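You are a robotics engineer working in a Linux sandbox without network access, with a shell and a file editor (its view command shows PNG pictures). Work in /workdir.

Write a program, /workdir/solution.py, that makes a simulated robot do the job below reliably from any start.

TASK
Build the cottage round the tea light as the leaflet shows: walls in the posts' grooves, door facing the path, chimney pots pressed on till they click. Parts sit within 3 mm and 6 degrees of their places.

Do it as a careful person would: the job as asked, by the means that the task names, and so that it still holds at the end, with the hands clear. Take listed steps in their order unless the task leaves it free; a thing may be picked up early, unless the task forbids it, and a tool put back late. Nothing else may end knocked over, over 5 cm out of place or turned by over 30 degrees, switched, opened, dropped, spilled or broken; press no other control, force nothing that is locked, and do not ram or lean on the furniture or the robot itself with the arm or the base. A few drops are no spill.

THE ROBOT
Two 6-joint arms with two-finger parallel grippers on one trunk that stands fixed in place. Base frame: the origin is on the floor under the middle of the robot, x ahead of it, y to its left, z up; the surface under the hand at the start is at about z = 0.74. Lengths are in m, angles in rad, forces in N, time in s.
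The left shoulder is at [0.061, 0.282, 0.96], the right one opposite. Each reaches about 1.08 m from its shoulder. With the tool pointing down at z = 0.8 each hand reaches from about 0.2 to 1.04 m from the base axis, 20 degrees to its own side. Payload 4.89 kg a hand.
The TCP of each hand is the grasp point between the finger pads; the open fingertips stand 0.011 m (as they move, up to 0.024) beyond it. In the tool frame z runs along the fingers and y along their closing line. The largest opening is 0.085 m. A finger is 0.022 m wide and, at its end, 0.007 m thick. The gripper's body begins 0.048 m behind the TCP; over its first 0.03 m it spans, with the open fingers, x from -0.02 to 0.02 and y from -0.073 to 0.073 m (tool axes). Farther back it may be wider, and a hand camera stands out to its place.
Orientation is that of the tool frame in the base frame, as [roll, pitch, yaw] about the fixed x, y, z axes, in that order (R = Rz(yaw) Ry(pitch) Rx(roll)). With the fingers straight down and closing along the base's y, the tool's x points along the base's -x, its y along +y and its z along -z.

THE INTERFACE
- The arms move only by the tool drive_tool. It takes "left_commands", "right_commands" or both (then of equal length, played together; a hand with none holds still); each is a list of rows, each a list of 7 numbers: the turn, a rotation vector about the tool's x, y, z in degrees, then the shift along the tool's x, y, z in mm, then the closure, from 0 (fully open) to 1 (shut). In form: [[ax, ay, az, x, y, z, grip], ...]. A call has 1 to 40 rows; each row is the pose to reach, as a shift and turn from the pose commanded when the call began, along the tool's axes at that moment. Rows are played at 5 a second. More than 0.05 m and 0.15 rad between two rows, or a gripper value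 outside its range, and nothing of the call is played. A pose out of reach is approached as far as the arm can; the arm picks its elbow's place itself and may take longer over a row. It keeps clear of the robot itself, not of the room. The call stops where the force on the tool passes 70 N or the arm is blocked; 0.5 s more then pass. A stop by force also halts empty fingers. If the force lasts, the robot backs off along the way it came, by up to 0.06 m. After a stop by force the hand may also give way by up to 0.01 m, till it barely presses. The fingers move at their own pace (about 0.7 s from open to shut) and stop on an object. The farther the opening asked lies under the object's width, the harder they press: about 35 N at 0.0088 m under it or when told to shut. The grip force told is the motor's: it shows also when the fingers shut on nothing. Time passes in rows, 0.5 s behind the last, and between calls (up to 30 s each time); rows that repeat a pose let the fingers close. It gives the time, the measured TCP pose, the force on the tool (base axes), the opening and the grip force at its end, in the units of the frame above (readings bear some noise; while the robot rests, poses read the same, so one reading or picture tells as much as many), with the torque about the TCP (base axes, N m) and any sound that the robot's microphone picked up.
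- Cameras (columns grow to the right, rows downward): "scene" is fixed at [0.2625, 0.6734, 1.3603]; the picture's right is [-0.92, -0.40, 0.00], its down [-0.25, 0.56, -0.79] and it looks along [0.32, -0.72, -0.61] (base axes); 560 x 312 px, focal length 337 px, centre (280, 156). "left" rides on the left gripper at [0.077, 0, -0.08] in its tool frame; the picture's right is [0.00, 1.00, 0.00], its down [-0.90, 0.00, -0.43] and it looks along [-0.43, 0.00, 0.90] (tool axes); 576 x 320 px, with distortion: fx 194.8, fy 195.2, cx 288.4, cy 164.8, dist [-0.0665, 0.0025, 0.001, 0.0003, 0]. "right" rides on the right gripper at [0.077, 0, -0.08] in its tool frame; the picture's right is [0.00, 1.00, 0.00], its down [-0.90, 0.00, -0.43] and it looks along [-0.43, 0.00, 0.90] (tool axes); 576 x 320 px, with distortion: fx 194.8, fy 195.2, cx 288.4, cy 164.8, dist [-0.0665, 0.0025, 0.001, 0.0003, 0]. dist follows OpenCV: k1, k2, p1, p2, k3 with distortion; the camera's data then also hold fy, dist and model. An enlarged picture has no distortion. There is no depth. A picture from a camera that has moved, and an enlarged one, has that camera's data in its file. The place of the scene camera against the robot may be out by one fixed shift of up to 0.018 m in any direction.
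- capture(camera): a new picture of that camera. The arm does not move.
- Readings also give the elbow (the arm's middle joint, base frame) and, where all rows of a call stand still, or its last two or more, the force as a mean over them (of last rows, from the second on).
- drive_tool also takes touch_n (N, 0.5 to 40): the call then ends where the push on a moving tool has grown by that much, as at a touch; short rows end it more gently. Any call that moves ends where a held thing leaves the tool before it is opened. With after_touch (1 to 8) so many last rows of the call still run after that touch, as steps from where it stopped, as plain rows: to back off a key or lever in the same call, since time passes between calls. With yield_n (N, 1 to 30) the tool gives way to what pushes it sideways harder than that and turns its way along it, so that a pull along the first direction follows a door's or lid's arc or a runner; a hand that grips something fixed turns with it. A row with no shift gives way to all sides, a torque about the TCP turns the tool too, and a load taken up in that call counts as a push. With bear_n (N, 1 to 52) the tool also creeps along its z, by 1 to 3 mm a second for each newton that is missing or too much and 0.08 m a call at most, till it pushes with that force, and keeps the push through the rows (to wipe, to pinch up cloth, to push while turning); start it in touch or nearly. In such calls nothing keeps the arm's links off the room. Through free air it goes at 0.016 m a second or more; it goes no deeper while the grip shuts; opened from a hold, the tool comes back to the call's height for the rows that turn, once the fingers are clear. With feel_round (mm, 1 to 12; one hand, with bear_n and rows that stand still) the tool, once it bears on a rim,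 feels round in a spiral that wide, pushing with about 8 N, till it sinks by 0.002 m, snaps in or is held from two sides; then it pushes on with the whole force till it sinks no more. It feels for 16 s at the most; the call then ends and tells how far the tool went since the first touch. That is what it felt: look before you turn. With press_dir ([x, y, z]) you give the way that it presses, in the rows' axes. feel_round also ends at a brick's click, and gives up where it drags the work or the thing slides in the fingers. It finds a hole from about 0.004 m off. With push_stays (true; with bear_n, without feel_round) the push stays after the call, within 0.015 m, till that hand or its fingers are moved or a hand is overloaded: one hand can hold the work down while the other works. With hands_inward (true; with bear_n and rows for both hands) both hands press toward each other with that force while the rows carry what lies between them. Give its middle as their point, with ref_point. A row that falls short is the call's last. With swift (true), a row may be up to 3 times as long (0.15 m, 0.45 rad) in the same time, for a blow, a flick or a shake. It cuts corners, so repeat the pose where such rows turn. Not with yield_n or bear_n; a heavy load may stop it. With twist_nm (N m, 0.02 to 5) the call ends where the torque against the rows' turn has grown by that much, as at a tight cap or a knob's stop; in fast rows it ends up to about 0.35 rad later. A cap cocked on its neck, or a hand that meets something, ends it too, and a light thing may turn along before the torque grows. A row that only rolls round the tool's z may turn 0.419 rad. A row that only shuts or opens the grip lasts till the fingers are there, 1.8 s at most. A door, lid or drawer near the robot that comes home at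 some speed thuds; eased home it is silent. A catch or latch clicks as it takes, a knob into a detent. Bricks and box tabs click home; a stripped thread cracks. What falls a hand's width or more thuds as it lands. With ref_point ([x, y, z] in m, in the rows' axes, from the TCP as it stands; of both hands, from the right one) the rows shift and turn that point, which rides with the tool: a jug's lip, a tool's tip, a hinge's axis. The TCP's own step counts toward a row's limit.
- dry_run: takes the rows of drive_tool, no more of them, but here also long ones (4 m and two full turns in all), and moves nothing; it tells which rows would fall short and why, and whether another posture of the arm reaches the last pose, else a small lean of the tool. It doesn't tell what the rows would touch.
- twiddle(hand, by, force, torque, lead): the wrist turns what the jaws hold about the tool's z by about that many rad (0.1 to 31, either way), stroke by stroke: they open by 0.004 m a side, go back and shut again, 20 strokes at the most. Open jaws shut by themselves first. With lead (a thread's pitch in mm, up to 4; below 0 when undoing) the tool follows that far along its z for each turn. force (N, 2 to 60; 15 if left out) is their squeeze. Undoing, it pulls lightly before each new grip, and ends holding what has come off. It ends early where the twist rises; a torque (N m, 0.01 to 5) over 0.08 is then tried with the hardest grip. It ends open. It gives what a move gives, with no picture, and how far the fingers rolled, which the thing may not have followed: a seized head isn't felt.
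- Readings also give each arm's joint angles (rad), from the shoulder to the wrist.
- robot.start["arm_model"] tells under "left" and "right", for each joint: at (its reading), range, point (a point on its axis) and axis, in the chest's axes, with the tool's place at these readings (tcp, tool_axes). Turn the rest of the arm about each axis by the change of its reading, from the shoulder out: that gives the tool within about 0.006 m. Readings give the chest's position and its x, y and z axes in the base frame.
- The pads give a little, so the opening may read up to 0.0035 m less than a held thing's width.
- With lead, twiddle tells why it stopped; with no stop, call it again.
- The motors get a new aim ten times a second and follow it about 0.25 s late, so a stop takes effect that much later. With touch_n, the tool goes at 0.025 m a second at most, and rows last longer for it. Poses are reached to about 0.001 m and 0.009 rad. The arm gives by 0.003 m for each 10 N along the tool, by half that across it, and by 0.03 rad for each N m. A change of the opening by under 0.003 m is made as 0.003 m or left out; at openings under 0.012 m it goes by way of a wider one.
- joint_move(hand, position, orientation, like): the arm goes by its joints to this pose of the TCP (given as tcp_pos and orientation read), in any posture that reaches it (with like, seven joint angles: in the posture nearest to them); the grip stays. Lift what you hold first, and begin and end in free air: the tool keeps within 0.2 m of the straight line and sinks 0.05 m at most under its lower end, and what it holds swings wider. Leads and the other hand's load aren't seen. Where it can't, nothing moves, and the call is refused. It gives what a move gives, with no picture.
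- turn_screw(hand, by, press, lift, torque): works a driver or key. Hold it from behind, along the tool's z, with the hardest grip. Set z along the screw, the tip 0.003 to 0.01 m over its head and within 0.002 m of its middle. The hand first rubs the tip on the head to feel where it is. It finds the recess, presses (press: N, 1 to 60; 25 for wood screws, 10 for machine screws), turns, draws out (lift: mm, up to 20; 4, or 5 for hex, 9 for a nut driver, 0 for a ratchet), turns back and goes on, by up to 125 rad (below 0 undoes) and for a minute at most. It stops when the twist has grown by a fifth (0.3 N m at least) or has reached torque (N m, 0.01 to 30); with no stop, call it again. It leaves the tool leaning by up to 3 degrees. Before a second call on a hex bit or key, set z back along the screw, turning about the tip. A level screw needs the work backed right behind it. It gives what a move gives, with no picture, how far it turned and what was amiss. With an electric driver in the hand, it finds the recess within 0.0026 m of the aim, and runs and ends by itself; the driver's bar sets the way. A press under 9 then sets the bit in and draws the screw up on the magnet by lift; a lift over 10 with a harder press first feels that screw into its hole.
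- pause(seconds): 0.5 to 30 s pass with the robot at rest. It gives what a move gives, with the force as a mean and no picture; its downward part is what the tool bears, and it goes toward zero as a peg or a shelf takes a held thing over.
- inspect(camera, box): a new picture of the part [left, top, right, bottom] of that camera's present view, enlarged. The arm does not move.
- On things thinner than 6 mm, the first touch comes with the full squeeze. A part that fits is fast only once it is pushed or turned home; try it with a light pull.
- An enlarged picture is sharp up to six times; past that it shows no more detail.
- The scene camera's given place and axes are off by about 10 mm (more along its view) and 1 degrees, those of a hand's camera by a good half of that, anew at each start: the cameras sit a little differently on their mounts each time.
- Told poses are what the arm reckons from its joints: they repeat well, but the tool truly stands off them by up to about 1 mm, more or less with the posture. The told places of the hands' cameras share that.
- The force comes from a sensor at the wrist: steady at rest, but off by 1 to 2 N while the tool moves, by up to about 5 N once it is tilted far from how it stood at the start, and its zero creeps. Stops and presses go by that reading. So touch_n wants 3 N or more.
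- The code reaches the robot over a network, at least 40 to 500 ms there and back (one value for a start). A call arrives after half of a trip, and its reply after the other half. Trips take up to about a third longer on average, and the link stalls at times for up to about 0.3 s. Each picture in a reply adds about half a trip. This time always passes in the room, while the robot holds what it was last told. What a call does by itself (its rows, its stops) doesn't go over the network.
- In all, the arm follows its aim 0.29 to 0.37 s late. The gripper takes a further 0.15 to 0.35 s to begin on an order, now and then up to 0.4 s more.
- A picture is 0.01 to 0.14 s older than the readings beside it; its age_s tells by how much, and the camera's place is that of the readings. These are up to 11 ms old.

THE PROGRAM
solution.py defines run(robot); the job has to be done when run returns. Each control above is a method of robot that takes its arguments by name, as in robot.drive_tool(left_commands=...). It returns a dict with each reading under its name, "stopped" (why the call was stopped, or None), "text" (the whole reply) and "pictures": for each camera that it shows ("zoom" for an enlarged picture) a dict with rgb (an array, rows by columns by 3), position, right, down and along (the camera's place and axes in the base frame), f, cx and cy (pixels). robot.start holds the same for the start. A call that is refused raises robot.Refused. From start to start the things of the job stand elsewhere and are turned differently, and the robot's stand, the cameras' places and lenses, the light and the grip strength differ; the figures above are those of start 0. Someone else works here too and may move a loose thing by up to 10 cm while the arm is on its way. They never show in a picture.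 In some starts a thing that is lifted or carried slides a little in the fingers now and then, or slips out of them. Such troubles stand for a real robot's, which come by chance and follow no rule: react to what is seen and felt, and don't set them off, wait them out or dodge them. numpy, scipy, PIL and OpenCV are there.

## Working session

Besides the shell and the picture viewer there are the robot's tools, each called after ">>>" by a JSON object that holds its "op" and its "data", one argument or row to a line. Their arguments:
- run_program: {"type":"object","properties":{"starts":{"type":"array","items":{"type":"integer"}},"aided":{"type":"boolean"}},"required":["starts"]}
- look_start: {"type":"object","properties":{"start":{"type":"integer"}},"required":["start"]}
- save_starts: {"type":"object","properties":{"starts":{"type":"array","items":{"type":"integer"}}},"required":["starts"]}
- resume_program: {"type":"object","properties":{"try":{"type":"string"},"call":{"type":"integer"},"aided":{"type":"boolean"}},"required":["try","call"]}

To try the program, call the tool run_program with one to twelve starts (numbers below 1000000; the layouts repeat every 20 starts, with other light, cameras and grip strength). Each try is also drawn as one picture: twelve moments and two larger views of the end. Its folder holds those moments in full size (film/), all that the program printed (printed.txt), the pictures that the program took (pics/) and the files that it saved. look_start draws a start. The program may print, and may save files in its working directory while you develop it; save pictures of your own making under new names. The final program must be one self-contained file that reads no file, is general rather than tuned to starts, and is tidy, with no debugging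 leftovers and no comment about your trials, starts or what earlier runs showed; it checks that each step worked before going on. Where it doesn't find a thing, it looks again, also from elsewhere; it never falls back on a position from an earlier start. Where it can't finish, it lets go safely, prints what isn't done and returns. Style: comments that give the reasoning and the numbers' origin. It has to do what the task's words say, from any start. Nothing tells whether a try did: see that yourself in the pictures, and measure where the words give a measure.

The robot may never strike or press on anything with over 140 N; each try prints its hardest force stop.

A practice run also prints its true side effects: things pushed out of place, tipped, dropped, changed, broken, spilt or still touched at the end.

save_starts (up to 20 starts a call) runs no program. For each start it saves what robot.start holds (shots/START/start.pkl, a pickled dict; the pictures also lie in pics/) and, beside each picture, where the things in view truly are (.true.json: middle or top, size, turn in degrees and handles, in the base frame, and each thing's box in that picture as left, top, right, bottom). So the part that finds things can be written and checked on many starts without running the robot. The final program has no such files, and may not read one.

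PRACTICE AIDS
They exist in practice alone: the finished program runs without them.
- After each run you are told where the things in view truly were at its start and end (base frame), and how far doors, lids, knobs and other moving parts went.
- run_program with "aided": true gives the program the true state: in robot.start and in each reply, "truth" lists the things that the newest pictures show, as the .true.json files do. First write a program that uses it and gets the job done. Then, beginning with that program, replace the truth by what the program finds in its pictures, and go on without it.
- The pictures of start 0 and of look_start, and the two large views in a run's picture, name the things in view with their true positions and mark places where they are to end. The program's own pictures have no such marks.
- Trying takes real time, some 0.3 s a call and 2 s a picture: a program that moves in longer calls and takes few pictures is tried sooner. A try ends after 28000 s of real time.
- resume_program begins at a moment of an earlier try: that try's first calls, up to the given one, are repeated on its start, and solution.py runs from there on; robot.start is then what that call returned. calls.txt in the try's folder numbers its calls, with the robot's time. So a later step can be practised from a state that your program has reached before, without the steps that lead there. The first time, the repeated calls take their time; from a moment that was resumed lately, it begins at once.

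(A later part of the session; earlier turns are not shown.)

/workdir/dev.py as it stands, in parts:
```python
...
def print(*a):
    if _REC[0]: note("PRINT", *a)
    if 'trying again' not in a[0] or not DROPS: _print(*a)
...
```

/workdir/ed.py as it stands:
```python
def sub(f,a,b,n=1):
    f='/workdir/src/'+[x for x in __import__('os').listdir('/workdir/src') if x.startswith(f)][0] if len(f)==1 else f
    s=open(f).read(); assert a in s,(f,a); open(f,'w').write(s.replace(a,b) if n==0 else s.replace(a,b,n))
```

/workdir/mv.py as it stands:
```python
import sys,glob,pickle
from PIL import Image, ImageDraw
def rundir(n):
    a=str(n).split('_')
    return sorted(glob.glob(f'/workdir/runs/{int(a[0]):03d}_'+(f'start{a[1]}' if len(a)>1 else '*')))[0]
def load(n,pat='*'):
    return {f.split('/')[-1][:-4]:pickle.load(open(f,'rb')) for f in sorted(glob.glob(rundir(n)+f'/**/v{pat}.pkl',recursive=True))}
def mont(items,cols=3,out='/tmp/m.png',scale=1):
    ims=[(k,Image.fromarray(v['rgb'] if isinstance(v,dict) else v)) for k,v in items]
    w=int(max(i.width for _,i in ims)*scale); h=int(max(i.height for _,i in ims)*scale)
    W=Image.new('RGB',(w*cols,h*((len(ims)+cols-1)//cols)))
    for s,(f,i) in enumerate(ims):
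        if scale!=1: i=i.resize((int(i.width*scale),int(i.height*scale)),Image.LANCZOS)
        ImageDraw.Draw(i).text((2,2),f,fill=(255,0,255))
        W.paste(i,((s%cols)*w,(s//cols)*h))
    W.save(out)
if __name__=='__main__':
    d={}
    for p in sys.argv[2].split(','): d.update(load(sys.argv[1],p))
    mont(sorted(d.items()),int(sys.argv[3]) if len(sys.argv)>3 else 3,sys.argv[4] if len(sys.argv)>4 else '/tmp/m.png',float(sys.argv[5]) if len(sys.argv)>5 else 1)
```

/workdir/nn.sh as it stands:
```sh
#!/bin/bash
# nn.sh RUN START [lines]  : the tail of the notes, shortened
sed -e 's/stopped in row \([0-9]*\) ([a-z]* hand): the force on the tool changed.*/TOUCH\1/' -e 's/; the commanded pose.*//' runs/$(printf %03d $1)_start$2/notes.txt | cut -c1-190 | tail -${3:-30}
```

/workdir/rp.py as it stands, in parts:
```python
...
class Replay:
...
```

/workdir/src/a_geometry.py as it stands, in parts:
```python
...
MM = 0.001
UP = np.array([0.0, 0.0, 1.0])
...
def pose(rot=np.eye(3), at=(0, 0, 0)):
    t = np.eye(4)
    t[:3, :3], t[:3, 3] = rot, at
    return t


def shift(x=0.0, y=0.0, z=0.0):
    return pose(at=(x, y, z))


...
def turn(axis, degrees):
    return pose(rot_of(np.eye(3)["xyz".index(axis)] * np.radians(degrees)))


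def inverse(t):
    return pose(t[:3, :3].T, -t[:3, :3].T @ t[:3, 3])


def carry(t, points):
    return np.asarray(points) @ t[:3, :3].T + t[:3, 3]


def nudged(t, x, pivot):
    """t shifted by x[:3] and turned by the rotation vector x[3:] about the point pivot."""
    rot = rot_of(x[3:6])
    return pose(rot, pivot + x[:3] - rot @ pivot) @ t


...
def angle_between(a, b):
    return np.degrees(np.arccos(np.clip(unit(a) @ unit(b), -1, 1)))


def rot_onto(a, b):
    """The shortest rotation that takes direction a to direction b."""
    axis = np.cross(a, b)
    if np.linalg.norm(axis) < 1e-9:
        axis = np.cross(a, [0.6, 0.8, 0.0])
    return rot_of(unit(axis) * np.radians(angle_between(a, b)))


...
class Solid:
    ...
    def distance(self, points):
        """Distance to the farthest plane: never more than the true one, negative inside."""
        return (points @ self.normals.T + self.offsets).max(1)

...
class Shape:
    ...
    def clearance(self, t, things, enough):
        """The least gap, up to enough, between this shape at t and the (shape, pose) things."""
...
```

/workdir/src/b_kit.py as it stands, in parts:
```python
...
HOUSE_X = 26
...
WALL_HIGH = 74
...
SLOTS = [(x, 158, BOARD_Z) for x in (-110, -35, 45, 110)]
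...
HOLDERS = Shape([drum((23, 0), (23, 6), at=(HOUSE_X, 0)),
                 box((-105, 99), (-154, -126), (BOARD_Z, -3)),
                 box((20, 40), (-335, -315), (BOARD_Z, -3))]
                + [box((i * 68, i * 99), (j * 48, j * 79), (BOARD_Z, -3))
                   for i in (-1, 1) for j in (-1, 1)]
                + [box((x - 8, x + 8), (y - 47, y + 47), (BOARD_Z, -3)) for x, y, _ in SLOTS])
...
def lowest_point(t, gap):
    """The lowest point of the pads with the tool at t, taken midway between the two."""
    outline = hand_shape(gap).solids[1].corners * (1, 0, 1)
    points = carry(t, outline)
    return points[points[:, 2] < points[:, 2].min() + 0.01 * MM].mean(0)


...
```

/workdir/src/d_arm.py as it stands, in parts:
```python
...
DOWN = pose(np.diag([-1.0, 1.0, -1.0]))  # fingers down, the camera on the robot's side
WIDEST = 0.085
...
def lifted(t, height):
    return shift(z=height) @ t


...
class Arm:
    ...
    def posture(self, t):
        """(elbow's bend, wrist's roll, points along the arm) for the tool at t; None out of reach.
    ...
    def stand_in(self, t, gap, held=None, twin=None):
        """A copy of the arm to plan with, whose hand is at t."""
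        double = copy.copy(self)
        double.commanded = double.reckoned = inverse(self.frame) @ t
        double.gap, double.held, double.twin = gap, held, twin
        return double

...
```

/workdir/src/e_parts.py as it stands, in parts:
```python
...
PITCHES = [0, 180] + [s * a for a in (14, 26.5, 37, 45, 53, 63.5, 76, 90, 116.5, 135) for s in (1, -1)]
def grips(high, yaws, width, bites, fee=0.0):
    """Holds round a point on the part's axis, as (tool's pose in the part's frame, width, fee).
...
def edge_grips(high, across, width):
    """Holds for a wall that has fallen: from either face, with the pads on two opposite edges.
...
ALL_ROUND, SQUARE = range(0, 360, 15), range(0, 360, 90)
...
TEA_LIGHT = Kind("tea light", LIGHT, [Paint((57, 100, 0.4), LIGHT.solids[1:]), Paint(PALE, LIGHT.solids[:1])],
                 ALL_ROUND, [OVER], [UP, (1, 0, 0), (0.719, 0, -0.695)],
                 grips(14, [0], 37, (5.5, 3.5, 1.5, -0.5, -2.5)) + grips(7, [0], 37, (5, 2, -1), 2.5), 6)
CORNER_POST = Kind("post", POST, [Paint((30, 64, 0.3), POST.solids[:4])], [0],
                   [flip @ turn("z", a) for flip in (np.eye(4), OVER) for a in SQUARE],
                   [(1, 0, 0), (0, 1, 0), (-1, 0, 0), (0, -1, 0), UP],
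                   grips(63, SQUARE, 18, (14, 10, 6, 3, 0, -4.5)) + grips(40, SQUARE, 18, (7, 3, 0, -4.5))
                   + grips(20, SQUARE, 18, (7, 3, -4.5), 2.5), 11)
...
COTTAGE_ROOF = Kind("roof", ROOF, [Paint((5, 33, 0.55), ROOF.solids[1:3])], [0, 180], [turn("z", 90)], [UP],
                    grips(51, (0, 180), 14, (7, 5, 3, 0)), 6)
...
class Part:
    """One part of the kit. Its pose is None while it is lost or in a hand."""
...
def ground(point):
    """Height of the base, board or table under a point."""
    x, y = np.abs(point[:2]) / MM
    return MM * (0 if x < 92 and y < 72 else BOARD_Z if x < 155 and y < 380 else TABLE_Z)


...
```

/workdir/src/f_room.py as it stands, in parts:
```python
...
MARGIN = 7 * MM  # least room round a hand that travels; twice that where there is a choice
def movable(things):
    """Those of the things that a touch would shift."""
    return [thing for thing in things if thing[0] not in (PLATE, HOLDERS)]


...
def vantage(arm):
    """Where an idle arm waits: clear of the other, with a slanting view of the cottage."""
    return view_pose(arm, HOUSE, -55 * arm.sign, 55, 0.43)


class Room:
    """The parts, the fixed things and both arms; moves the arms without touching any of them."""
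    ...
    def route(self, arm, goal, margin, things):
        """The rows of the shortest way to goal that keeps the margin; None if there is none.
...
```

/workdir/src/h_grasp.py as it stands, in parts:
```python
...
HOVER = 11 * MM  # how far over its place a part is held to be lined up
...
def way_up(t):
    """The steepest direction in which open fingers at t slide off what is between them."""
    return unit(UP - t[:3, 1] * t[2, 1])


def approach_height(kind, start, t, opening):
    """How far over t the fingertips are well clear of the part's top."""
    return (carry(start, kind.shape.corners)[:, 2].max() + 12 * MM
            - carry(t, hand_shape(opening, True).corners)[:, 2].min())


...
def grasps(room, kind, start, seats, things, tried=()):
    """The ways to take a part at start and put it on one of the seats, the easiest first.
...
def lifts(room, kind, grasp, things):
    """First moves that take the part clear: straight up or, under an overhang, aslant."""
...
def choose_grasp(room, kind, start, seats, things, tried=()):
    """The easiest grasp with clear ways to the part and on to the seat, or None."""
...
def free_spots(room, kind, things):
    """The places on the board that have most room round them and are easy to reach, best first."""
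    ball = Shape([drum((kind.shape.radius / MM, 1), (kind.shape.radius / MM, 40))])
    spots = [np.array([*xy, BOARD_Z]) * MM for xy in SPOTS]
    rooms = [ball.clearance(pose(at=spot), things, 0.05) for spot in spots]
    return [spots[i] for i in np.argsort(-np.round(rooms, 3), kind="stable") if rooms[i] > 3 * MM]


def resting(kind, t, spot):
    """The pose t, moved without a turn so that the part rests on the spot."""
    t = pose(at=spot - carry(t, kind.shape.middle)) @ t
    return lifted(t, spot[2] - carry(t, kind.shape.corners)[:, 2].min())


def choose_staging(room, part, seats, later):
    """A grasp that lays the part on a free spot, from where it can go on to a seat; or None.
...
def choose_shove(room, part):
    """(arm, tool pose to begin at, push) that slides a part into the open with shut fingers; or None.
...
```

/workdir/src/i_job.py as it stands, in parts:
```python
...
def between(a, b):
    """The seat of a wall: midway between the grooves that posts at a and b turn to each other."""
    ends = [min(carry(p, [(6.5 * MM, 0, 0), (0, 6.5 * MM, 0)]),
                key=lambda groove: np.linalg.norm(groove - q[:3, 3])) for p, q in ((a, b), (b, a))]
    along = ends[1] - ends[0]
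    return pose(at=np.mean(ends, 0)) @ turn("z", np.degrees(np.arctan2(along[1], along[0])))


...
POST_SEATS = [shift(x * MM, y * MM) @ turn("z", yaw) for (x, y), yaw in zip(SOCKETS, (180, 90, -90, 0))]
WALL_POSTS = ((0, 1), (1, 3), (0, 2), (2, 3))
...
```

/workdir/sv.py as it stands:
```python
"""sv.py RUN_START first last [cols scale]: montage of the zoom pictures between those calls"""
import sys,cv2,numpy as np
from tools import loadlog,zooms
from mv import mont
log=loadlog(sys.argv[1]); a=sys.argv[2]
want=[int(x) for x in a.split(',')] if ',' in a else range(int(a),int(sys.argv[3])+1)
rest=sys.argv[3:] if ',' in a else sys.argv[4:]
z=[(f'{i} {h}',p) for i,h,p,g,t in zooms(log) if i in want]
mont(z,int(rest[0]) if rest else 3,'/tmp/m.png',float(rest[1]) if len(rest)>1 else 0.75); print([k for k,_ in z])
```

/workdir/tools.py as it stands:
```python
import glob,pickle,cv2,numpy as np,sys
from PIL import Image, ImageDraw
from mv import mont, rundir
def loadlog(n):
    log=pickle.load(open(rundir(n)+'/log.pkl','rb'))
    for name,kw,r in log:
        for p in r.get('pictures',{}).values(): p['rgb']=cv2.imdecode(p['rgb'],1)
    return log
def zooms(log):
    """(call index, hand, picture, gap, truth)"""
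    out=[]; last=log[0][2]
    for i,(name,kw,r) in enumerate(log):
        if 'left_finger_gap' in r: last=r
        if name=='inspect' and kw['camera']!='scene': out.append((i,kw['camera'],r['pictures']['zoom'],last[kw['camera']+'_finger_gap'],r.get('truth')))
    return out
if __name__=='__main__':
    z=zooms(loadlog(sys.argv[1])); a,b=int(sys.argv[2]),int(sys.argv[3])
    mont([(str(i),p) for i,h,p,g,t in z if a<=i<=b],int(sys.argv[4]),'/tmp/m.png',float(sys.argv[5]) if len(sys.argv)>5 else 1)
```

View /tmp/m.png

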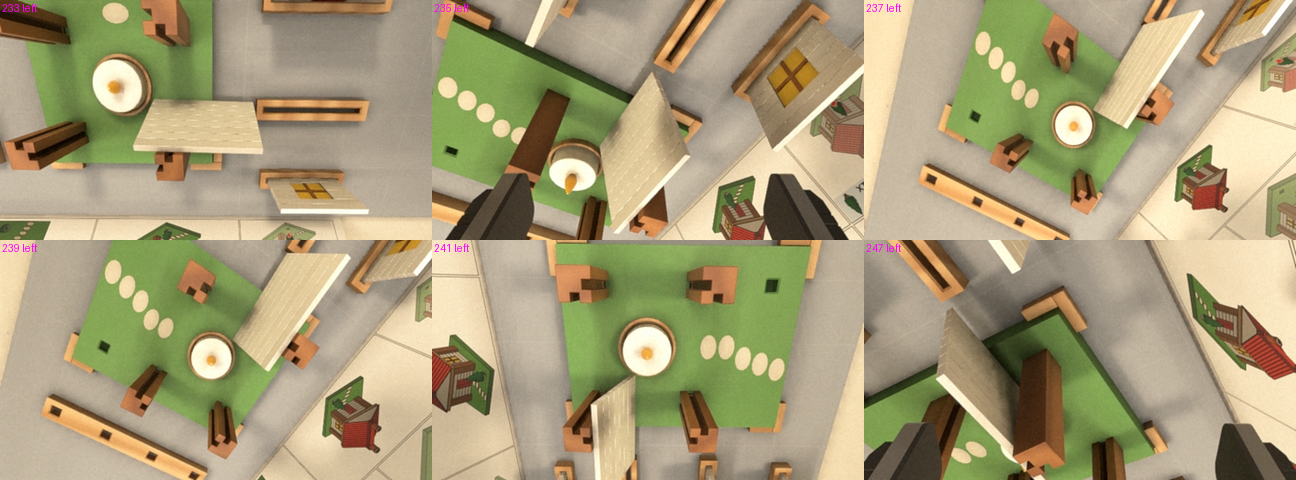

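```bash
cd /workdir; ./nn.sh 20 50 3000 | awk -F'[][ ]' '$2>=276 && $2<=400' | grep -v "anchor\|painted" | cut -c1-150 | head -90; python3 sv.py 20_50 283,325,350,352,354,362 3 0.75
```

```text
[279 558s] sits post [-0.23, 0.35, -0.11]m [0.13, 0.09, 0.21] 0.85
[283 566s] post <[63.8, 46.1, 0.0] yaw -179.3 tilt 0.0> 0.85
[283 566s] post <[64.2, -46.0, 0.0] yaw 90.1 tilt 0.0> 0.67
[283 566s] post <[-12.4, 46.3, 0.0] yaw -90.1 tilt 0.0> 0.83
[283 566s] post <[-11.9, -46.2, 0.0] yaw -0.5 tilt 0.0> 0.85
[283 566s] grasp plain wall left 0.47 26.0m 0.0m [0.01, -0.01, -89.96] [0.0, 0.0, -89.8]
[286 572s] last look plain wall [0.25, -0.0, 0.03, -1.41, 2.67, -0.69]m 0.82
[289 577s] gripped 3.9m 4.0m [0.87, 0.05, -0.86]m [-0.3, -0.3, 0.3]
[290 579s] INJECTED DROP plain wall 7
[291 583s] HEARD thud
[291 583s] PRINT the plain wall slipped out of the fingers; trying again
[299 598s] study plain wall <[-24.0, 109.7, -12.2] yaw -78.5 tilt 80.8> 0.55 1 4.54
[302 610s] study plain wall <[47.3, 123.2, 0.6] yaw 101.7 tilt 89.7> 0.83 118 inf
[304 617s] post <[63.9, 46.5, 0.0] yaw 178.5 tilt 0.0> 0.73
[304 617s] post <[64.1, -45.9, 0.0] yaw 89.6 tilt 0.0> 0.70
[304 617s] post <[-12.3, 46.2, 0.0] yaw -90.2 tilt 0.0> 0.85
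[304 617s] post <[-11.9, -46.2, 0.0] yaw -0.8 tilt 0.0> 0.83
[306 640s] post <[63.9, 46.5, 0.0] yaw 178.6 tilt 0.0> 0.74
[306 640s] post <[64.2, -46.0, 0.0] yaw 89.6 tilt 0.0> 0.66
[306 640s] post <[-12.2, 46.2, 0.0] yaw -90.6 tilt 0.0> 0.83
[306 640s] post <[-11.9, -46.2, 0.0] yaw -0.6 tilt 0.0> 0.84
[306 640s] grasp window wall left 0.69 26.0m 0.0m [0.02, -0.02, -89.98] [0.0, 0.0, 0.3]
[310 651s] last look window wall [0.03, 0.17, -0.03, 1.29, 4.33, 0.23]m 0.74
[313 656s] gripped 3.9m 4.0m [0.34, 0.67, 0.32]m [-0.8, -0.1, 0.6]
[314 657s] INJECTED DROP window wall 1
[315 660s] PRINT the window wall slipped out of the fingers; trying again
[323 674s] study window wall <[-109.8, 157.6, -15.0] yaw -89.9 tilt 3.3> 0.90 91 53.92
[325 679s] post <[64.0, 46.4, 0.0] yaw -179.6 tilt 0.0> 0.86
[325 679s] post <[64.1, -46.1, 0.0] yaw 89.5 tilt 0.0> 0.63
[325 679s] post <[-12.2, 46.1, 0.0] yaw -89.8 tilt 0.0> 0.77
[325 679s] post <[-11.9, -46.3, 0.0] yaw 0.0 tilt 0.0> 0.88
[325 679s] grasp window wall left 2.26 26.0m 0.0m [-2.76, -2.34, 90.03] [0.0, 0.0, 0.25]
[329 690s] last look window wall [-0.11, -0.2, 0.44, 3.65, -8.14, 0.8]m 0.72
[332 695s] gripped 3.9m 4.0m [-0.03, 0.13, -0.34]m [1.3, 0.2, 0.4]
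[336 702s] in hand [0.49, 0.68, 0.05]m [0.03, -0.21, 0.01] 0.76 [0.2, 0.05, 0.26]m
[341 709s] lined up [0.0, -0.0, 0.08] [-0.3, -0.53, -0.12]
[342 711s] sink 71.0m 71.1m [-0.5, -0.5, 0.8] [0.08, -0.08, 0.0] None
[343 714s] sink 4.0m 3.6m [0.5, -0.3, 0.0] [0.05, 0.06, 0.01] None
[344 716s] sink -3.0m 0.5m [0.4, -0.4, 1.0] [0.08, 0.07, 0.0] TOUCH7
[348 719s] sits window wall [0.67, 0.07, -0.26]m [0.16, -0.01, -0.08] 0.82
[350 722s] post <[64.0, 46.3, 0.0] yaw 179.8 tilt 0.0> 0.86
[350 722s] post <[64.4, -46.1, 0.0] yaw 88.4 tilt 0.0> 0.51
[350 722s] post <[-12.2, 46.1, 0.0] yaw -89.4 tilt 0.0> 0.85
[350 722s] post <[-11.8, -46.3, 0.0] yaw -0.2 tilt 0.0> 0.80
[352 724s] post <[64.1, 46.4, 0.0] yaw -179.1 tilt 0.0> 0.89
[352 724s] post <[64.4, -46.1, 0.0] yaw 88.9 tilt 0.0> 0.52
[352 724s] post <[-12.2, 46.2, 0.0] yaw -90.2 tilt 0.0> 0.78
[352 724s] post <[-11.8, -46.3, 0.0] yaw -0.5 tilt 0.0> 0.82
[354 730s] post <[64.0, 46.4, 0.0] yaw 179.9 tilt 0.0> 0.86
[354 730s] post <[64.3, -46.1, 0.0] yaw 90.1 tilt 0.0> 0.47
[354 730s] post <[-12.3, 46.3, 0.0] yaw -91.5 tilt 0.0> 0.84
[354 730s] post <[-11.9, -46.3, 0.0] yaw 0.6 tilt 0.0> 0.91
[362 747s] study post <[63.9, -46.4, 0.2] yaw -179.9 tilt 0.5> 0.78 72 28.05
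[362 747s] grasp post left 1.52 40.0m 0.0m [0.49, 0.12, 0.05] [0.0, 0.0, -0.0]m
[366 765s] last look post [0.66, 0.09, -0.25, -7.86, -8.03, -9.3]m 0.83
[369 771s] gripped 17.9m 18.0m [0.82, 0.43, 0.64]m [-0.4, -1.3, 0.9]
[373 775s] in hand [0.07, 1.06, -0.4]m [0.41, 0.62, 0.35] 0.83 [0.14, 0.03, 0.11]m
[376 779s] lined up [-0.14, 0.1, 3.18]m [-0.12, -0.29, 0.2]
[377 782s] sink 7.0m 7.0m [-0.1, -0.1, 0.5] [0.01, -0.04, -0.01] None
[378 782s] sink 4.0m 3.9m [-0.6, -0.7, 0.0] [0.1, -0.11, -0.01] None
[379 785s] sink -3.0m 0.3m [-0.0, -0.2, 1.3] [0.02, -0.03, -0.01] TOUCH7
[383 788s] sits post [-0.53, -0.2, 0.01]m [0.07, -0.09, 0.83] 0.76
[383 788s] grasp post right 2.43 40.0m 0.0m [0.19, -26.5, 0.82] [-0.0, -26.5, -0.0]
[388 806s] last look post [0.76, -0.33, -0.5, -0.83, -1.84, -0.63]m 0.85
[391 811s] gripped 17.9m 18.0m [-0.39, 0.01, 0.03]m [0.7, 1.7, 0.5]
[395 816s] in hand [4.17, 1.51, 2.18]m [0.33, -4.38, 0.1] 0.45 [0.18, 0.06, 0.24]m
[398 818s] in hand [-4.15, 0.94, 5.86]m [-0.18, 17.18, -0.17] 0.46 [0.19, 0.07, 0.24]m
[398 818s] PRINT the post can't be made out in the hand; trying again
['283 left', '325 left', '350 left', '352 left', '354 left', '362 right']
```

View /tmp/m.png

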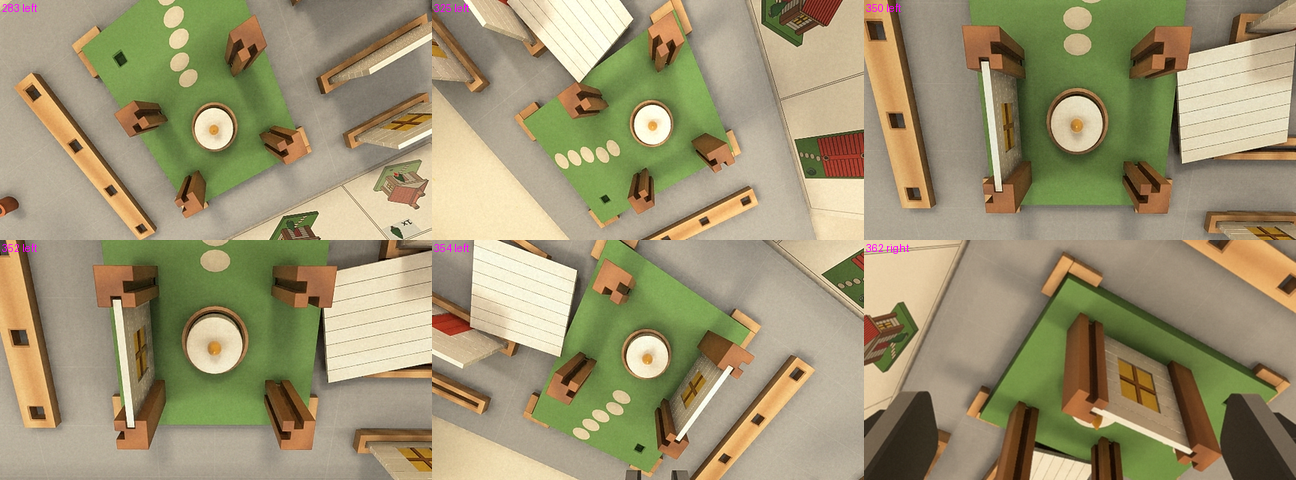

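```bash
cd /workdir; ./nn.sh 20 50 3000 | awk -F'[][ ]' '$2>=160 && $2<=222' | grep -v "anchor\|sink" | cut -c1-150 | head -60; python3 sv.py 20_50 167,169,173,200,201,204,219,220 4 0.6
```

```text
[160 360s] INJECTED DROP post 4
[161 362s] PRINT the post slipped out of the fingers; trying again
[169 377s] painted post 1.00
[169 377s] study post <[55.9, -116.4, -4.5] yaw 40.2 tilt 76.2> 0.84 127 28.09
[169 377s] grasp post right 9.24 40.0m 0.0m [-7.9, -40.77, -51.13] [28.97, 28.97, -86.58]
[173 393s] last look post [0.0, -0.0, -0.0, -0.0, -0.02, -0.01] 0.77
[176 398s] gripped 17.9m 18.0m [-0.48, 1.37, -1.57]m [0.61, 3.8, 4.4]
[180 405s] in hand [-0.58, 2.65, 0.35]m [0.3, 1.64, -0.46] 0.61 [0.12, 0.06, 0.16]m
[184 411s] lined up [0.26, -0.11, 2.59]m [-0.16, -0.09, 0.15]
[189 416s] in hand [-2.92, 1.32, -0.45]m [0.22, 0.35, 0.11] 0.63 [0.11, 0.08, 0.15]m
[194 422s] lined up [0.82, 0.3, 3.37]m [-0.27, -0.55, -0.28]
[201 430s] sits post [-0.2, -0.75, 0.43]m [0.17, 0.13, -0.74] 0.69
[201 430s] grasp post right 1.62 40.0m 0.0m [-0.0, -0.0, -90.74] [0.0, 0.0, -0.0]m
[204 436s] last look post [0.0, -0.0, -0.0, -0.0, 0.0, 0.03] 0.74
[207 441s] gripped 17.9m 18.0m [0.24, 0.05, -0.47]m [-0.4, 0.3, 0.9]
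[211 447s] in hand [-1.77, 1.26, -0.56]m [0.85, 0.61, -0.67] 0.72 [0.13, 0.03, 0.15]m
[213 451s] lined up [-0.08, -0.06, 2.75]m [0.22, -0.15, -0.22]
[220 459s] sits post [0.12, -0.21, -0.48]m [0.14, -0.07, -0.22] 0.70
[220 459s] grasp post right 0.68 40.0m 0.0m [0.0, 0.0, 90.39] [0.0, 0.0, 0.0]
['167 right', '169 right', '173 right', '200 right', '201 left', '204 right', '219 right', '220 left']
```

View /tmp/m.png

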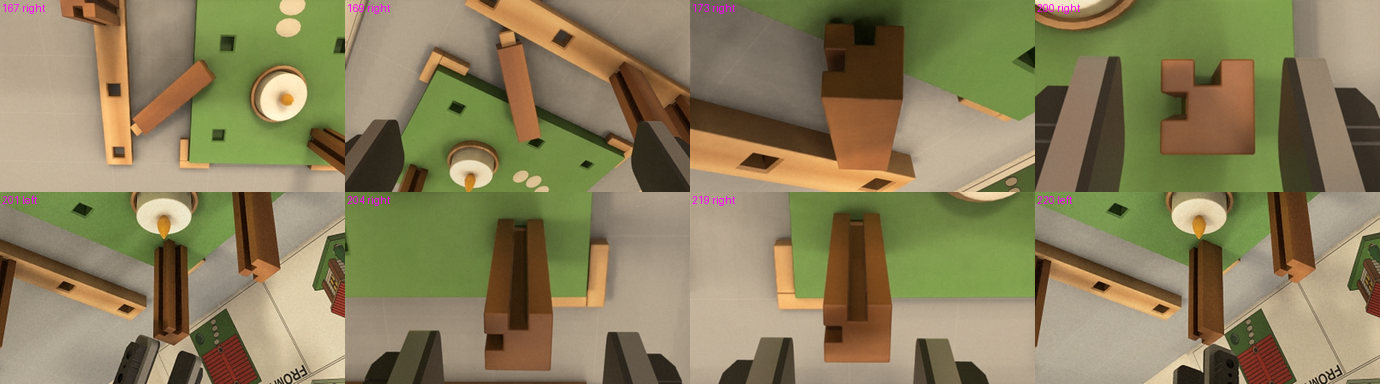

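```bash
cd /workdir; cat > /tmp/x.py <<'E'
import sys; sys.path.insert(0,'/workdir')
from rp import *
import cloudpickle
E
python3 -c "import cloudpickle" 2>&1; python3 -c "import dill" 2>&1; cat t10.py | head -40; python3 sv.py 20_47 350,352,392,403 4 0.6; cp /tmp/m.png /tmp/m1.png;  python3 sv.py 20_42 71,73,97,99 4 0.6; python3 -c "
import cv2,numpy as np
cv2.imwrite('/tmp/m.png',np.vstack([cv2.imread('/tmp/m1.png'),cv2.imread('/tmp/m.png')]))"
```

```text
Traceback (most recent call last):
  File "<string>", line 1, in <module>
    import cloudpickle
ModuleNotFoundError: No module named 'cloudpickle'
Traceback (most recent call last):
  File "<string>", line 1, in <module>
    import dill
ModuleNotFoundError: No module named 'dill'
from rp import *
import pickle, time, off
# synthetic shove tests: tree / pot / light lying beside things
from mv import rundir
log=loadlog('14_8')
robot=Replay(log,0)
room=Room(robot)
cal=pickle.load(open(rundir('14_8')+'/cal.pkl','rb'))
for a in room.arms:
    a.mount,a.frame,a.grey=[cal[a.side][k] for k in ('mount','frame','grey')]
for a in room.arms:
    a.commanded=a.reckoned=inverse(a.frame)@vantage(a)
def built():
    ps=[]
    for t in POST_SEATS: ps.append(Part(CORNER_POST,t))
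    for k,(a,b) in zip((PLAIN_WALL,WINDOW_WALL,WINDOW_WALL,DOOR_WALL),WALL_POSTS): ps.append(Part(k,between(POST_SEATS[a],POST_SEATS[b])))
    ps.append(Part(COTTAGE_ROOF,ROOF_SEAT))
    for t in (0,1): ps.append(Part(CHIMNEY_POT,stud_seat(ROOF_SEAT,t)))
    for p in ps: p.seated=True
    return ps
rng=np.random.default_rng(int(sys.argv[1]) if len(sys.argv)>1 else 0)
n=0
while n<14:
    room.parts=built()
    xy=rng.uniform([-150,-190],[140,130])*MM
    t=on_ground(FIR_TREE,pose(at=[*xy,0])@turn('z',rng.uniform(0,360))@turn('y',-100))
    if TREE.clearance(t,room.things(),0.01)<-0.5*MM or TREE.clearance(t,room.things(),0.1)>0.012: continue
    n+=1
    part=Part(FIR_TREE,t); room.parts.append(part); part.last=carry(t,TREE.middle)
    t0=time.time()
    g=choose_grasp(room,FIR_TREE,t,[TREE_SEAT],room.things(part)); t1=time.time()
    s=None if g else choose_staging(room,part,[TREE_SEAT],room.things(part)); t2=time.time()
    sh=None if (g or s) else choose_shove(room,part); t3=time.time()
    print(np.round(part.last*1000),np.round(t[:3,2],2),'grasp',g and (round(g.cost,1),g.lift*1000),'stage',s and (round(s.cost,1),s.lift*1000),'shove',sh and (sh[0].side,P(sh[1]),np.round(sh[2],2)),f'{t1-t0:.1f} {t2-t1:.1f} {t3-t2:.1f}')
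['350 left', '352 left', '392 left', '403 left']
['71 right', '73 right', '97 right', '99 right']
```

View /tmp/m.png

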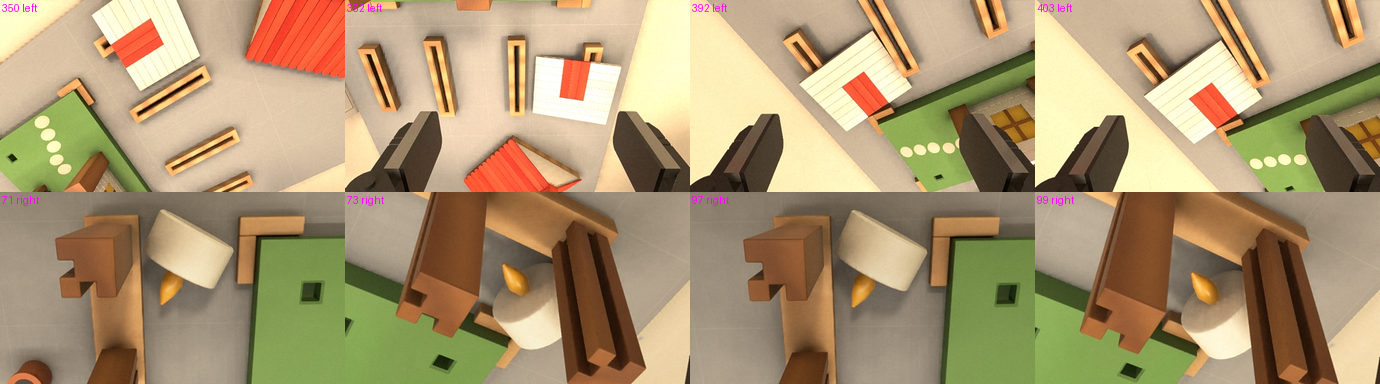

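```bash
cd /workdir; cat > syn.py <<'E'
from rp import *
import pickle, time, off
from mv import rundir
def make(run):
    log=pickle.load(open(rundir(run)+'/log.pkl','rb'))[:1]
    for p in log[0][2]['pictures'].values(): p['rgb']=cv2.imdecode(p['rgb'],1)
    room=Room(Replay(log,0))
    cal=pickle.load(open(rundir(run)+'/cal.pkl','rb'))
    for a in room.arms:
        a.mount,a.frame,a.grey=[cal[a.side][k] for k in ('mount','frame','grey')]
    for a in room.arms:
        a.commanded=a.reckoned=inverse(a.frame)@vantage(a)
    return room
WK=(PLAIN_WALL,WINDOW_WALL,WINDOW_WALL,DOOR_WALL)
def wseat(i): return between(*[POST_SEATS[k] for k in WALL_POSTS[i]])
def built(nw):
    ps=[Part(CORNER_POST,t) for t in POST_SEATS]+[Part(TEA_LIGHT,shift(HOUSE_X*MM))]
    ps+=[Part(WK[i],wseat(i)) for i in range(nw)]
    for p in ps: p.seated=True
    return ps
def lying(x,y,z,yaw): return shift(x*MM,y*MM,z*MM)@turn('z',yaw)@turn('x',-90)
E
cat > /tmp/x.py <<'E'
import sys; sys.path.insert(0,'/workdir')
from syn import *
room=make('20_47')
room.parts=built(3)+[Part(COTTAGE_ROOF,shift(-.042,.3289,-.0092)@turn('z',49.9))]
part=Part(DOOR_WALL,lying(-95.2,132.8,-3.1,-1.1)); room.parts.append(part)
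things=room.things(part); seat=wseat(3); kind=DOOR_WALL
print('direct',next(grasps(room,kind,part.pose,[seat],things),None))
lies = [turn("z", yaw) @ pose(rot_onto(up, UP)) for up in kind.ups for yaw in SQUARE]
for spot in free_spots(room,kind,things)[:8]:
    row=[]
    for t in lies:
        rest=resting(kind,t,spot)
        a=next(grasps(room,kind,part.pose,[rest],things),None); b=next(grasps(room,kind,rest,[seat],things),None)
        row.append(f"{a and round(a.cost)}/{b and round(b.cost)}".replace('None','-'))
    print(spot*1000,row)
E
time python3 /tmp/x.py
```

```text
direct <off.Grasp object at 0x7faf98709a90>
[-105. -320.  -15.] ['10/13', '9/13', '9/13', '9/-', '9/13', '9/-', '10/13', '9/13', '-/1', '-/1', '-/1', '-/1']
[ -60. -240.  -15.] ['10/13', '9/14', '9/13', '9/18', '9/13', '9/18', '10/13', '9/14', '13/1', '15/1', '13/1', '15/1']
[-105. -240.  -15.] ['10/13', '9/13', '9/13', '9/18', '9/13', '9/18', '10/13', '9/13', '14/1', '14/1', '14/1', '14/1']
[  80. -240.  -15.] ['10/14', '9/-', '9/14', '13/-', '9/14', '13/-', '10/14', '9/-', '-/1', '-/1', '-/1', '-/1']
[ -60. -320.  -15.] ['10/13', '9/14', '9/13', '9/-', '9/13', '9/-', '10/13', '9/14', '-/1', '-/1', '-/1', '-/1']
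[  10. -240.  -15.] ['10/13', '9/-', '9/13', '11/-', '9/13', '11/-', '10/13', '9/-', '-/1', '-/1', '-/1', '-/1']
[ 80. 280. -15.] ['6/15', '5/-', '4/-', '5/-', '4/-', '5/-', '6/15', '5/-', '-/1', '-/1', '-/1', '-/1']
real	0m44.068s
user	0m44.129s
sys	0m0.084s
```

```bash
cd /workdir; cat >> syn.py <<'E'
def why(room,kind,start,seats,things,n=8):
    def way(arm, a, b, gap, held, obstacles):
        idle = arm.twin.stand_in(vantage(arm.twin), WIDEST)
        return room.route(arm.stand_in(a, gap, held, idle), b, MARGIN + 1 * MM, obstacles)
    for grasp in itertools.islice(grasps(room, kind, start, seats, things),n):
        arm, t, hand = grasp.arm, grasp.tool, inverse(grasp.grip)
        above = pose(at=way_up(t) * approach_height(kind, grasp.start, t, grasp.opening)) @ t
        w=way(arm, vantage(arm), above, grasp.opening, None, things + [(kind.shape, start)])
        L=list(itertools.islice(lifts(room, kind, grasp, things), 4))
        on=[bool(way(arm, pose(at=l) @ t, lifted(grasp.seat, kind.entry + HOVER) @ hand, grasp.width, (Part(kind), grasp.grip), things)) for l in L]
        print(arm.side,round(grasp.cost,1),grasp.width,grasp.short,np.round(t[:3,2],2),np.round(arm.posture(t)[1]),np.round((grasp.seat@hand)[:3,2],2),np.round(arm.posture(grasp.seat@hand)[1]),'to',bool(w),'lifts',len(L),on)
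E
cat > /tmp/x.py <<'E'
import sys; sys.path.insert(0,'/workdir')
from syn import *
room=make('20_47')
room.parts=built(3)+[Part(COTTAGE_ROOF,shift(-.042,.3289,-.0092)@turn('z',49.9))]
part=Part(DOOR_WALL,lying(-95.2,132.8,-3.1,-1.1)); room.parts.append(part)
things=room.things(part); seat=wseat(3); kind=DOOR_WALL
why(room,kind,part.pose,[seat],things,4)
t0=time.time(); print(choose_grasp(room,kind,part.pose,[seat],things),time.time()-t0)
t0=time.time(); print(choose_staging(room,part,[seat],things),time.time()-t0)
E
time python3 /tmp/x.py;  ./nn.sh 20 47 3000 | awk -F'[][ ]' '$2>=343 && $2<=380' | cut -c1-150
```

```text
left 14.4 0.082 0.034 [-0.01 -0.45 -0.89] -91.0 [ 0.89  0.   -0.45] -15.0 to True lifts 4 [True, True, True, True]
left 14.4 0.082 0.034 [-0.01 -0.45 -0.89] -91.0 [ 0.89  0.   -0.45] -15.0 to True lifts 4 [True, True, True, True]
<off.Grasp object at 0x7fa862730550> 0.7479405403137207
<off.Grasp object at 0x7fa86278b150> 8.387601613998413
[343 692s] PRINT the door wall slipped out of the fingers; trying again
[347 700s] painted door wall 0.75
[352 713s] painted door wall 0.77
[352 713s] study door wall <[-95.2, 132.8, -3.1] yaw -1.1 tilt 88.8> 0.90 95 43.02
[354 718s] post <[63.9, 46.1, 0.0] yaw 179.5 tilt 0.0> 0.71
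[354 718s] post <[64.1, -46.1, 0.0] yaw 89.8 tilt 0.0> 0.77
[354 718s] post <[-12.0, 46.2, 0.0] yaw -90.8 tilt 0.0> 0.75
[354 718s] post <[-12.0, -46.1, 0.0] yaw -0.5 tilt 0.0> 0.74
[356 731s] post <[63.9, 46.1, 0.0] yaw 179.3 tilt 0.0> 0.68
[356 731s] post <[64.1, -46.1, 0.0] yaw 90.1 tilt 0.0> 0.75
[356 731s] post <[-12.0, 46.2, 0.0] yaw -90.8 tilt 0.0> 0.76
[356 731s] post <[-12.0, -46.1, 0.0] yaw -0.8 tilt 0.0> 0.75
[356 731s] shove door wall left <[-93.1, 221.8, 23.5] yaw 88.6 tilt 180.0> [-0.0, -0.04, 0.0]
[372 781s] painted door wall 0.88
[372 781s] study door wall <[-93.5, 127.5, -2.7] yaw 0.0 tilt 89.8> 0.83 93 46.25
[374 787s] post <[64.0, 46.1, 0.0] yaw 179.7 tilt 0.0> 0.59
[374 787s] post <[64.0, -46.2, 0.0] yaw 89.9 tilt 0.0> 0.91
[374 787s] post <[-12.2, 46.1, 0.0] yaw -89.8 tilt 0.0> 0.74
[374 787s] post <[-12.0, -46.0, 0.0] yaw -1.4 tilt 0.0> 0.79
[376 791s] post <[64.0, 45.9, 0.0] yaw 178.9 tilt 0.0> 0.83
[376 791s] post <[64.0, -46.1, 0.0] yaw 89.2 tilt 0.0> 0.76
[376 791s] post <[-11.9, 46.1, 0.0] yaw -90.8 tilt 0.0> 0.79
[376 791s] post <[-11.9, -46.2, 0.0] yaw -0.5 tilt 0.0> 0.82
[376 791s] shove door wall left <[-93.4, 212.5, 22.9] yaw 180.0 tilt 180.0> [-0.0, -0.04, 0.0]
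real	0m12.552s
user	0m12.664s
sys	0m0.060s
```

```bash
cd /workdir; cat >> syn.py <<'E'
from scipy.optimize import minimize
def settle_flat(shape,x,y,yaw,face):
    """a wall dropped flat on the low things"""
    gx,gz=np.meshgrid(np.linspace(*shape.corners[:,0][[0,-1]],42),np.linspace(0,.074,38))
    pts=np.c_[gx.ravel(),np.zeros(gx.size),gz.ravel()]
    t0=shift(x*MM,y*MM,0)@turn('z',yaw)@turn('x',face)@pose(at=-shape.middle)
    W=carry(t0,pts); h=np.array([ground(p) for p in W])
    for so in HOLDERS.solids:
        top=so.corners[:,2].max(); q=W.copy(); q[:,2]=top-0.001
        h=np.where(so.distance(q)<0,np.maximum(h,top),h)
    from scipy.optimize import linprog
    d=W[:,:2]-np.array([x,y])*MM
    r=linprog([1,0,0],A_ub=-np.c_[np.ones(len(d)),d],b_ub=-h,bounds=[(None,None)]*3)
    z,a,b=r.x
    return shift(x*MM,y*MM,z+0.002)@pose(rot_onto(UP,np.array([-a,-b,1])))@turn('z',yaw)@turn('x',face)@pose(at=-shape.middle)
SLOT_OF=(2,0,3,1)
def slot(i): return pose(at=np.array(SLOTS[SLOT_OF[i]])*MM)@turn('z',90)
def plan(room,part,seat):
    things=room.things(part); t0=time.time()
    g=choose_grasp(room,part.kind,part.pose,[seat],things)
    if g: return f'grasp {g.cost:.0f} ({time.time()-t0:.0f}s)'
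    g=choose_staging(room,part,[seat],things)
    if g: return f'stage {g.cost:.0f} ({time.time()-t0:.0f}s)'
    return f'none ({time.time()-t0:.0f}s)'
E
cat > mc_wall.py <<'E'
from syn import *
rooms=[make(r) for r in ('20_47','20_50','20_42')]
for seed in range(int(sys.argv[1]),int(sys.argv[2])):
    rng=np.random.default_rng(seed); room=rooms[seed%3]; i=seed%4
    while True:
        roof=Part(COTTAGE_ROOF,shift(rng.uniform(-.12,.05),rng.uniform(.29,.33),-.0095)@turn('z',rng.uniform(0,180)))
        waiting=[Part(WK[k],slot(k)) for k in range(i+1,4)]
        room.parts=built(i)+waiting+[roof]
        t=settle_flat(WK[i].shape,SLOTS[SLOT_OF[i]][0]+rng.uniform(-50,50),rng.uniform(70,190),90*rng.integers(4)+rng.normal()*15,rng.choice([90,-90]))
        t=nudged(t,np.r_[rng.normal(size=3)*0.4*MM,rng.normal(size=3)*0.008],carry(t,WK[i].shape.middle))
        if WK[i].shape.clearance(t,movable(room.things()),0.0)>=0: break
    part=Part(WK[i],t); room.parts.append(part)
    a=plan(room,part,wseat(i)); b=c=''
    if a.startswith('none') and waiting:
        for k,p in zip(range(i+1,4),waiting): p.pose=wseat(k); p.seated=True
        b=plan(room,part,wseat(i))
    if (b or a).startswith('none'):
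        sh=choose_shove(room,part); c=sh and np.round(sh[2]*1000)
    print(seed,i,np.round(part.middle*1000),'z',np.round(t[:3,2],2),'lean',round(min(angle_between(t[:3,1],UP),angle_between(t[:3,1],-UP))),'|',a,'|',b,'|',c,flush=True)
E
(timeout 560 python3 mc_wall.py 0 18 > /tmp/a.txt 2>&1 &  timeout 560 python3 mc_wall.py 18 36 > /tmp/b.txt 2>&1; wait); cat /tmp/a.txt /tmp/b.txt
```

```text
0 0 [ 60. 153.  -1.] z [ 0.04  1.   -0.01] lean 0 | stage 4 (7s) |  | 
1 1 [-147.  118.  -10.] z [-0.94  0.08 -0.33] lean 19 | grasp 16 (1s) |  | 
2 2 [ 70. 142.  -1.] z [ 1.   -0.09  0.  ] lean 0 | grasp 13 (1s) |  | 
3 3 [-57. 148.  -4.] z [-0.05 -1.   -0.01] lean 12 | stage 11 (8s) |  | 
4 0 [ 14. 125.  -5.] z [ 0.97 -0.16  0.16] lean 9 | none (16s) | none (18s) | None
5 1 [-132.   77.   -7.] z [ 0.96 -0.15  0.22] lean 13 | grasp 13 (2s) |  | 
6 2 [ 98. 189.  -2.] z [-0.26  0.96 -0.06] lean 14 | none (8s) | none (8s) | [-12.  43.   0.]
7 3 [-62. 106.   0.] z [-1.   -0.02  0.  ] lean 2 | grasp 14 (2s) |  | 
8 0 [ 21. 141.  -5.] z [-0.98  0.08 -0.21] lean 12 | stage 5 (24s) |  | 
9 1 [-82. 156.  -1.] z [ 0.99  0.11 -0.01] lean 1 | stage 5 (8s) |  | 
10 2 [ 75. 132.  -1.] z [ 0.22 -0.98  0.01] lean 1 | stage 4 (8s) |  | 
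11 3 [-82.  88.   0.] z [-0.99 -0.15  0.01] lean 2 | grasp 14 (3s) |  | 
12 0 [ 12. 112.  -1.] z [ 0.96 -0.17  0.2 ] lean 13 | stage 7 (9s) |  | 
13 1 [-134.   79.   -6.] z [0.87 0.45 0.22] lean 13 | grasp 12 (1s) |  | 
14 2 [ 84. 148.  -1.] z [ 0.99 -0.17 -0.  ] lean 0 | grasp 13 (1s) |  | 
15 3 [-80. 138.  -1.] z [-0.99 -0.14  0.02] lean 1 | grasp 14 (2s) |  | 
16 0 [ 30. 144.  -3.] z [0.96 0.14 0.24] lean 14 | grasp 12 (1s) |  | 
17 1 [-124.   95.   -4.] z [ 0.96 -0.1   0.25] lean 15 | grasp 12 (2s) |  | 
18 2 [ 69. 187.   0.] z [-0.09 -1.    0.01] lean 1 | grasp 16 (1s) |  | 
19 3 [-79. 108.   1.] z [-0.16  0.99 -0.05] lean 3 | stage 12 (7s) |  | 
20 0 [ 47. 119.   0.] z [ 0.97 -0.24  0.1 ] lean 6 | none (36s) | stage 5 (9s) | 
21 1 [-152.  146.  -11.] z [-0.21 -0.98 -0.06] lean 17 | stage 17 (7s) |  | 
22 2 [126. 125.  -4.] z [-0.25  0.97  0.08] lean 19 | stage 7 (6s) |  | 
23 3 [-73. 149.  -1.] z [ 0.23 -0.97 -0.  ] lean 0 | grasp 14 (2s) |  | 
24 0 [ 45. 138.  -1.] z [ 0.16 -0.99  0.  ] lean 0 | none (19s) | stage 4 (8s) | 
25 1 [-123.   71.   -4.] z [-0.27  0.96 -0.03] lean 14 | grasp 14 (2s) |  | 
26 2 [115. 172.  -1.] z [ 1.    0.04 -0.01] lean 1 | stage 5 (11s) |  | 
27 3 [-52. 182.  -4.] z [0.06 1.   0.01] lean 13 | none (38s) |  | None
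28 0 [ 13. 131.  -5.] z [ 0.98 -0.    0.18] lean 11 | stage 7 (12s) |  | 
29 1 [-133.   86.   -7.] z [-0.96 -0.06 -0.28] lean 16 | grasp 15 (3s) |  | 
30 2 [120. 164.  -1.] z [ 0.23  0.97 -0.08] lean 18 | stage 7 (3s) |  | 
31 3 [-38. 152.  -1.] z [-0.2   0.98  0.02] lean 1 | grasp 12 (2s) |  | 
32 0 [ 27. 152.  -3.] z [-0.88 -0.44 -0.17] lean 11 | stage 7 (22s) |  | 
33 1 [-134.  141.   -6.] z [ 0.95 -0.02  0.32] lean 18 | grasp 10 (1s) |  | 
34 2 [125. 128.  -4.] z [-0.95 -0.02  0.32] lean 19 | grasp 12 (2s) |  | 
35 3 [-27. 139.  -1.] z [ 0.94 -0.26 -0.24] lean 15 | stage 6 (10s) |  | 
```

```bash
cd /workdir; python3 - <<'E'
from ed import sub
sub('e','''def edge_grips(high, across, width):
    """Holds for a wall that has fallen: from either face, with the pads on two opposite edges.

    On flat ground the pads' lowest corner can reach just past the middle of its thickness.
    """
    holds = []
    for face, yaw, pitch, depth in itertools.product((90, -90), (0, 180), PITCHES, (6, 0.6)):
        if abs(pitch) < 70:
            hand = turn("y", pitch) @ DOWN
            corner = lowest_point(hand, width * MM)
            holds.append((shift(z=high * MM) @ turn("x", face) @ turn("z", yaw + across)
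                          @ pose(at=-corner - UP * depth * MM) @ hand, width * MM, 3.5 - 0.3 * depth))
    return holds


def wall_kind(name, shape, length):
    holds = (grips(64, (0, 180), 4, (12, 8)) + edge_grips(67, 90, length)
             + edge_grips(WALL_HIGH / 2, 90, length) + edge_grips(WALL_HIGH / 2, 0, WALL_HIGH))
''','''def edge_grips(x, high, across, width, steepest):
    """Holds for a wall that has fallen: from either face, with the pads on two opposite edges.

    On flat ground the pads' lowest corner can reach just past the middle of its thickness; where
    one edge is propped up, it stops just short of that.
    """
    holds, depths = [], ((6, 1.7), (0.6, 3.3), (-0.6, 8))
    for face, yaw, pitch, (depth, fee) in itertools.product((90, -90), (0, 180), PITCHES, depths):
        if abs(pitch) <= steepest:
            hand = turn("y", pitch) @ DOWN
            corner = lowest_point(hand, width * MM)
            holds.append((shift(x * MM, 0, high * MM) @ turn("x", face) @ turn("z", yaw + across)
                          @ pose(at=-corner - UP * depth * MM) @ hand, width * MM, fee + abs(x) / 20))
    return holds


def wall_kind(name, shape, length):
    holds = grips(64, (0, 180), 4, (12, 8))
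    for high, steepest in ((67, 65), (WALL_HIGH / 2, 65), (12, 15)):
        holds += edge_grips(0, high, 90, length, steepest)
    for x, steepest in ((0, 65), (length / 2 - 14, 15), (14 - length / 2, 15)):
        holds += edge_grips(x, WALL_HIGH / 2, 0, WALL_HIGH, steepest)
''')
E
for s in 4 6 27 20 24; do python3 mc_wall.py $s $((s+1)); done
```

```text
4 0 [ 14. 125.  -5.] z [ 0.97 -0.16  0.16] lean 9 | none (36s) | none (37s) | None
6 2 [ 98. 189.  -2.] z [-0.26  0.96 -0.06] lean 14 | none (15s) | none (15s) | [-12.  43.   0.]
27 3 [-52. 182.  -4.] z [0.06 1.   0.01] lean 13 | none (58s) |  | None
20 0 [ 47. 119.   0.] z [ 0.97 -0.24  0.1 ] lean 6 | none (81s) | stage 5 (12s) | 
24 0 [ 45. 138.  -1.] z [ 0.16 -0.99  0.  ] lean 0 | stage 5 (19s) |  | 
```

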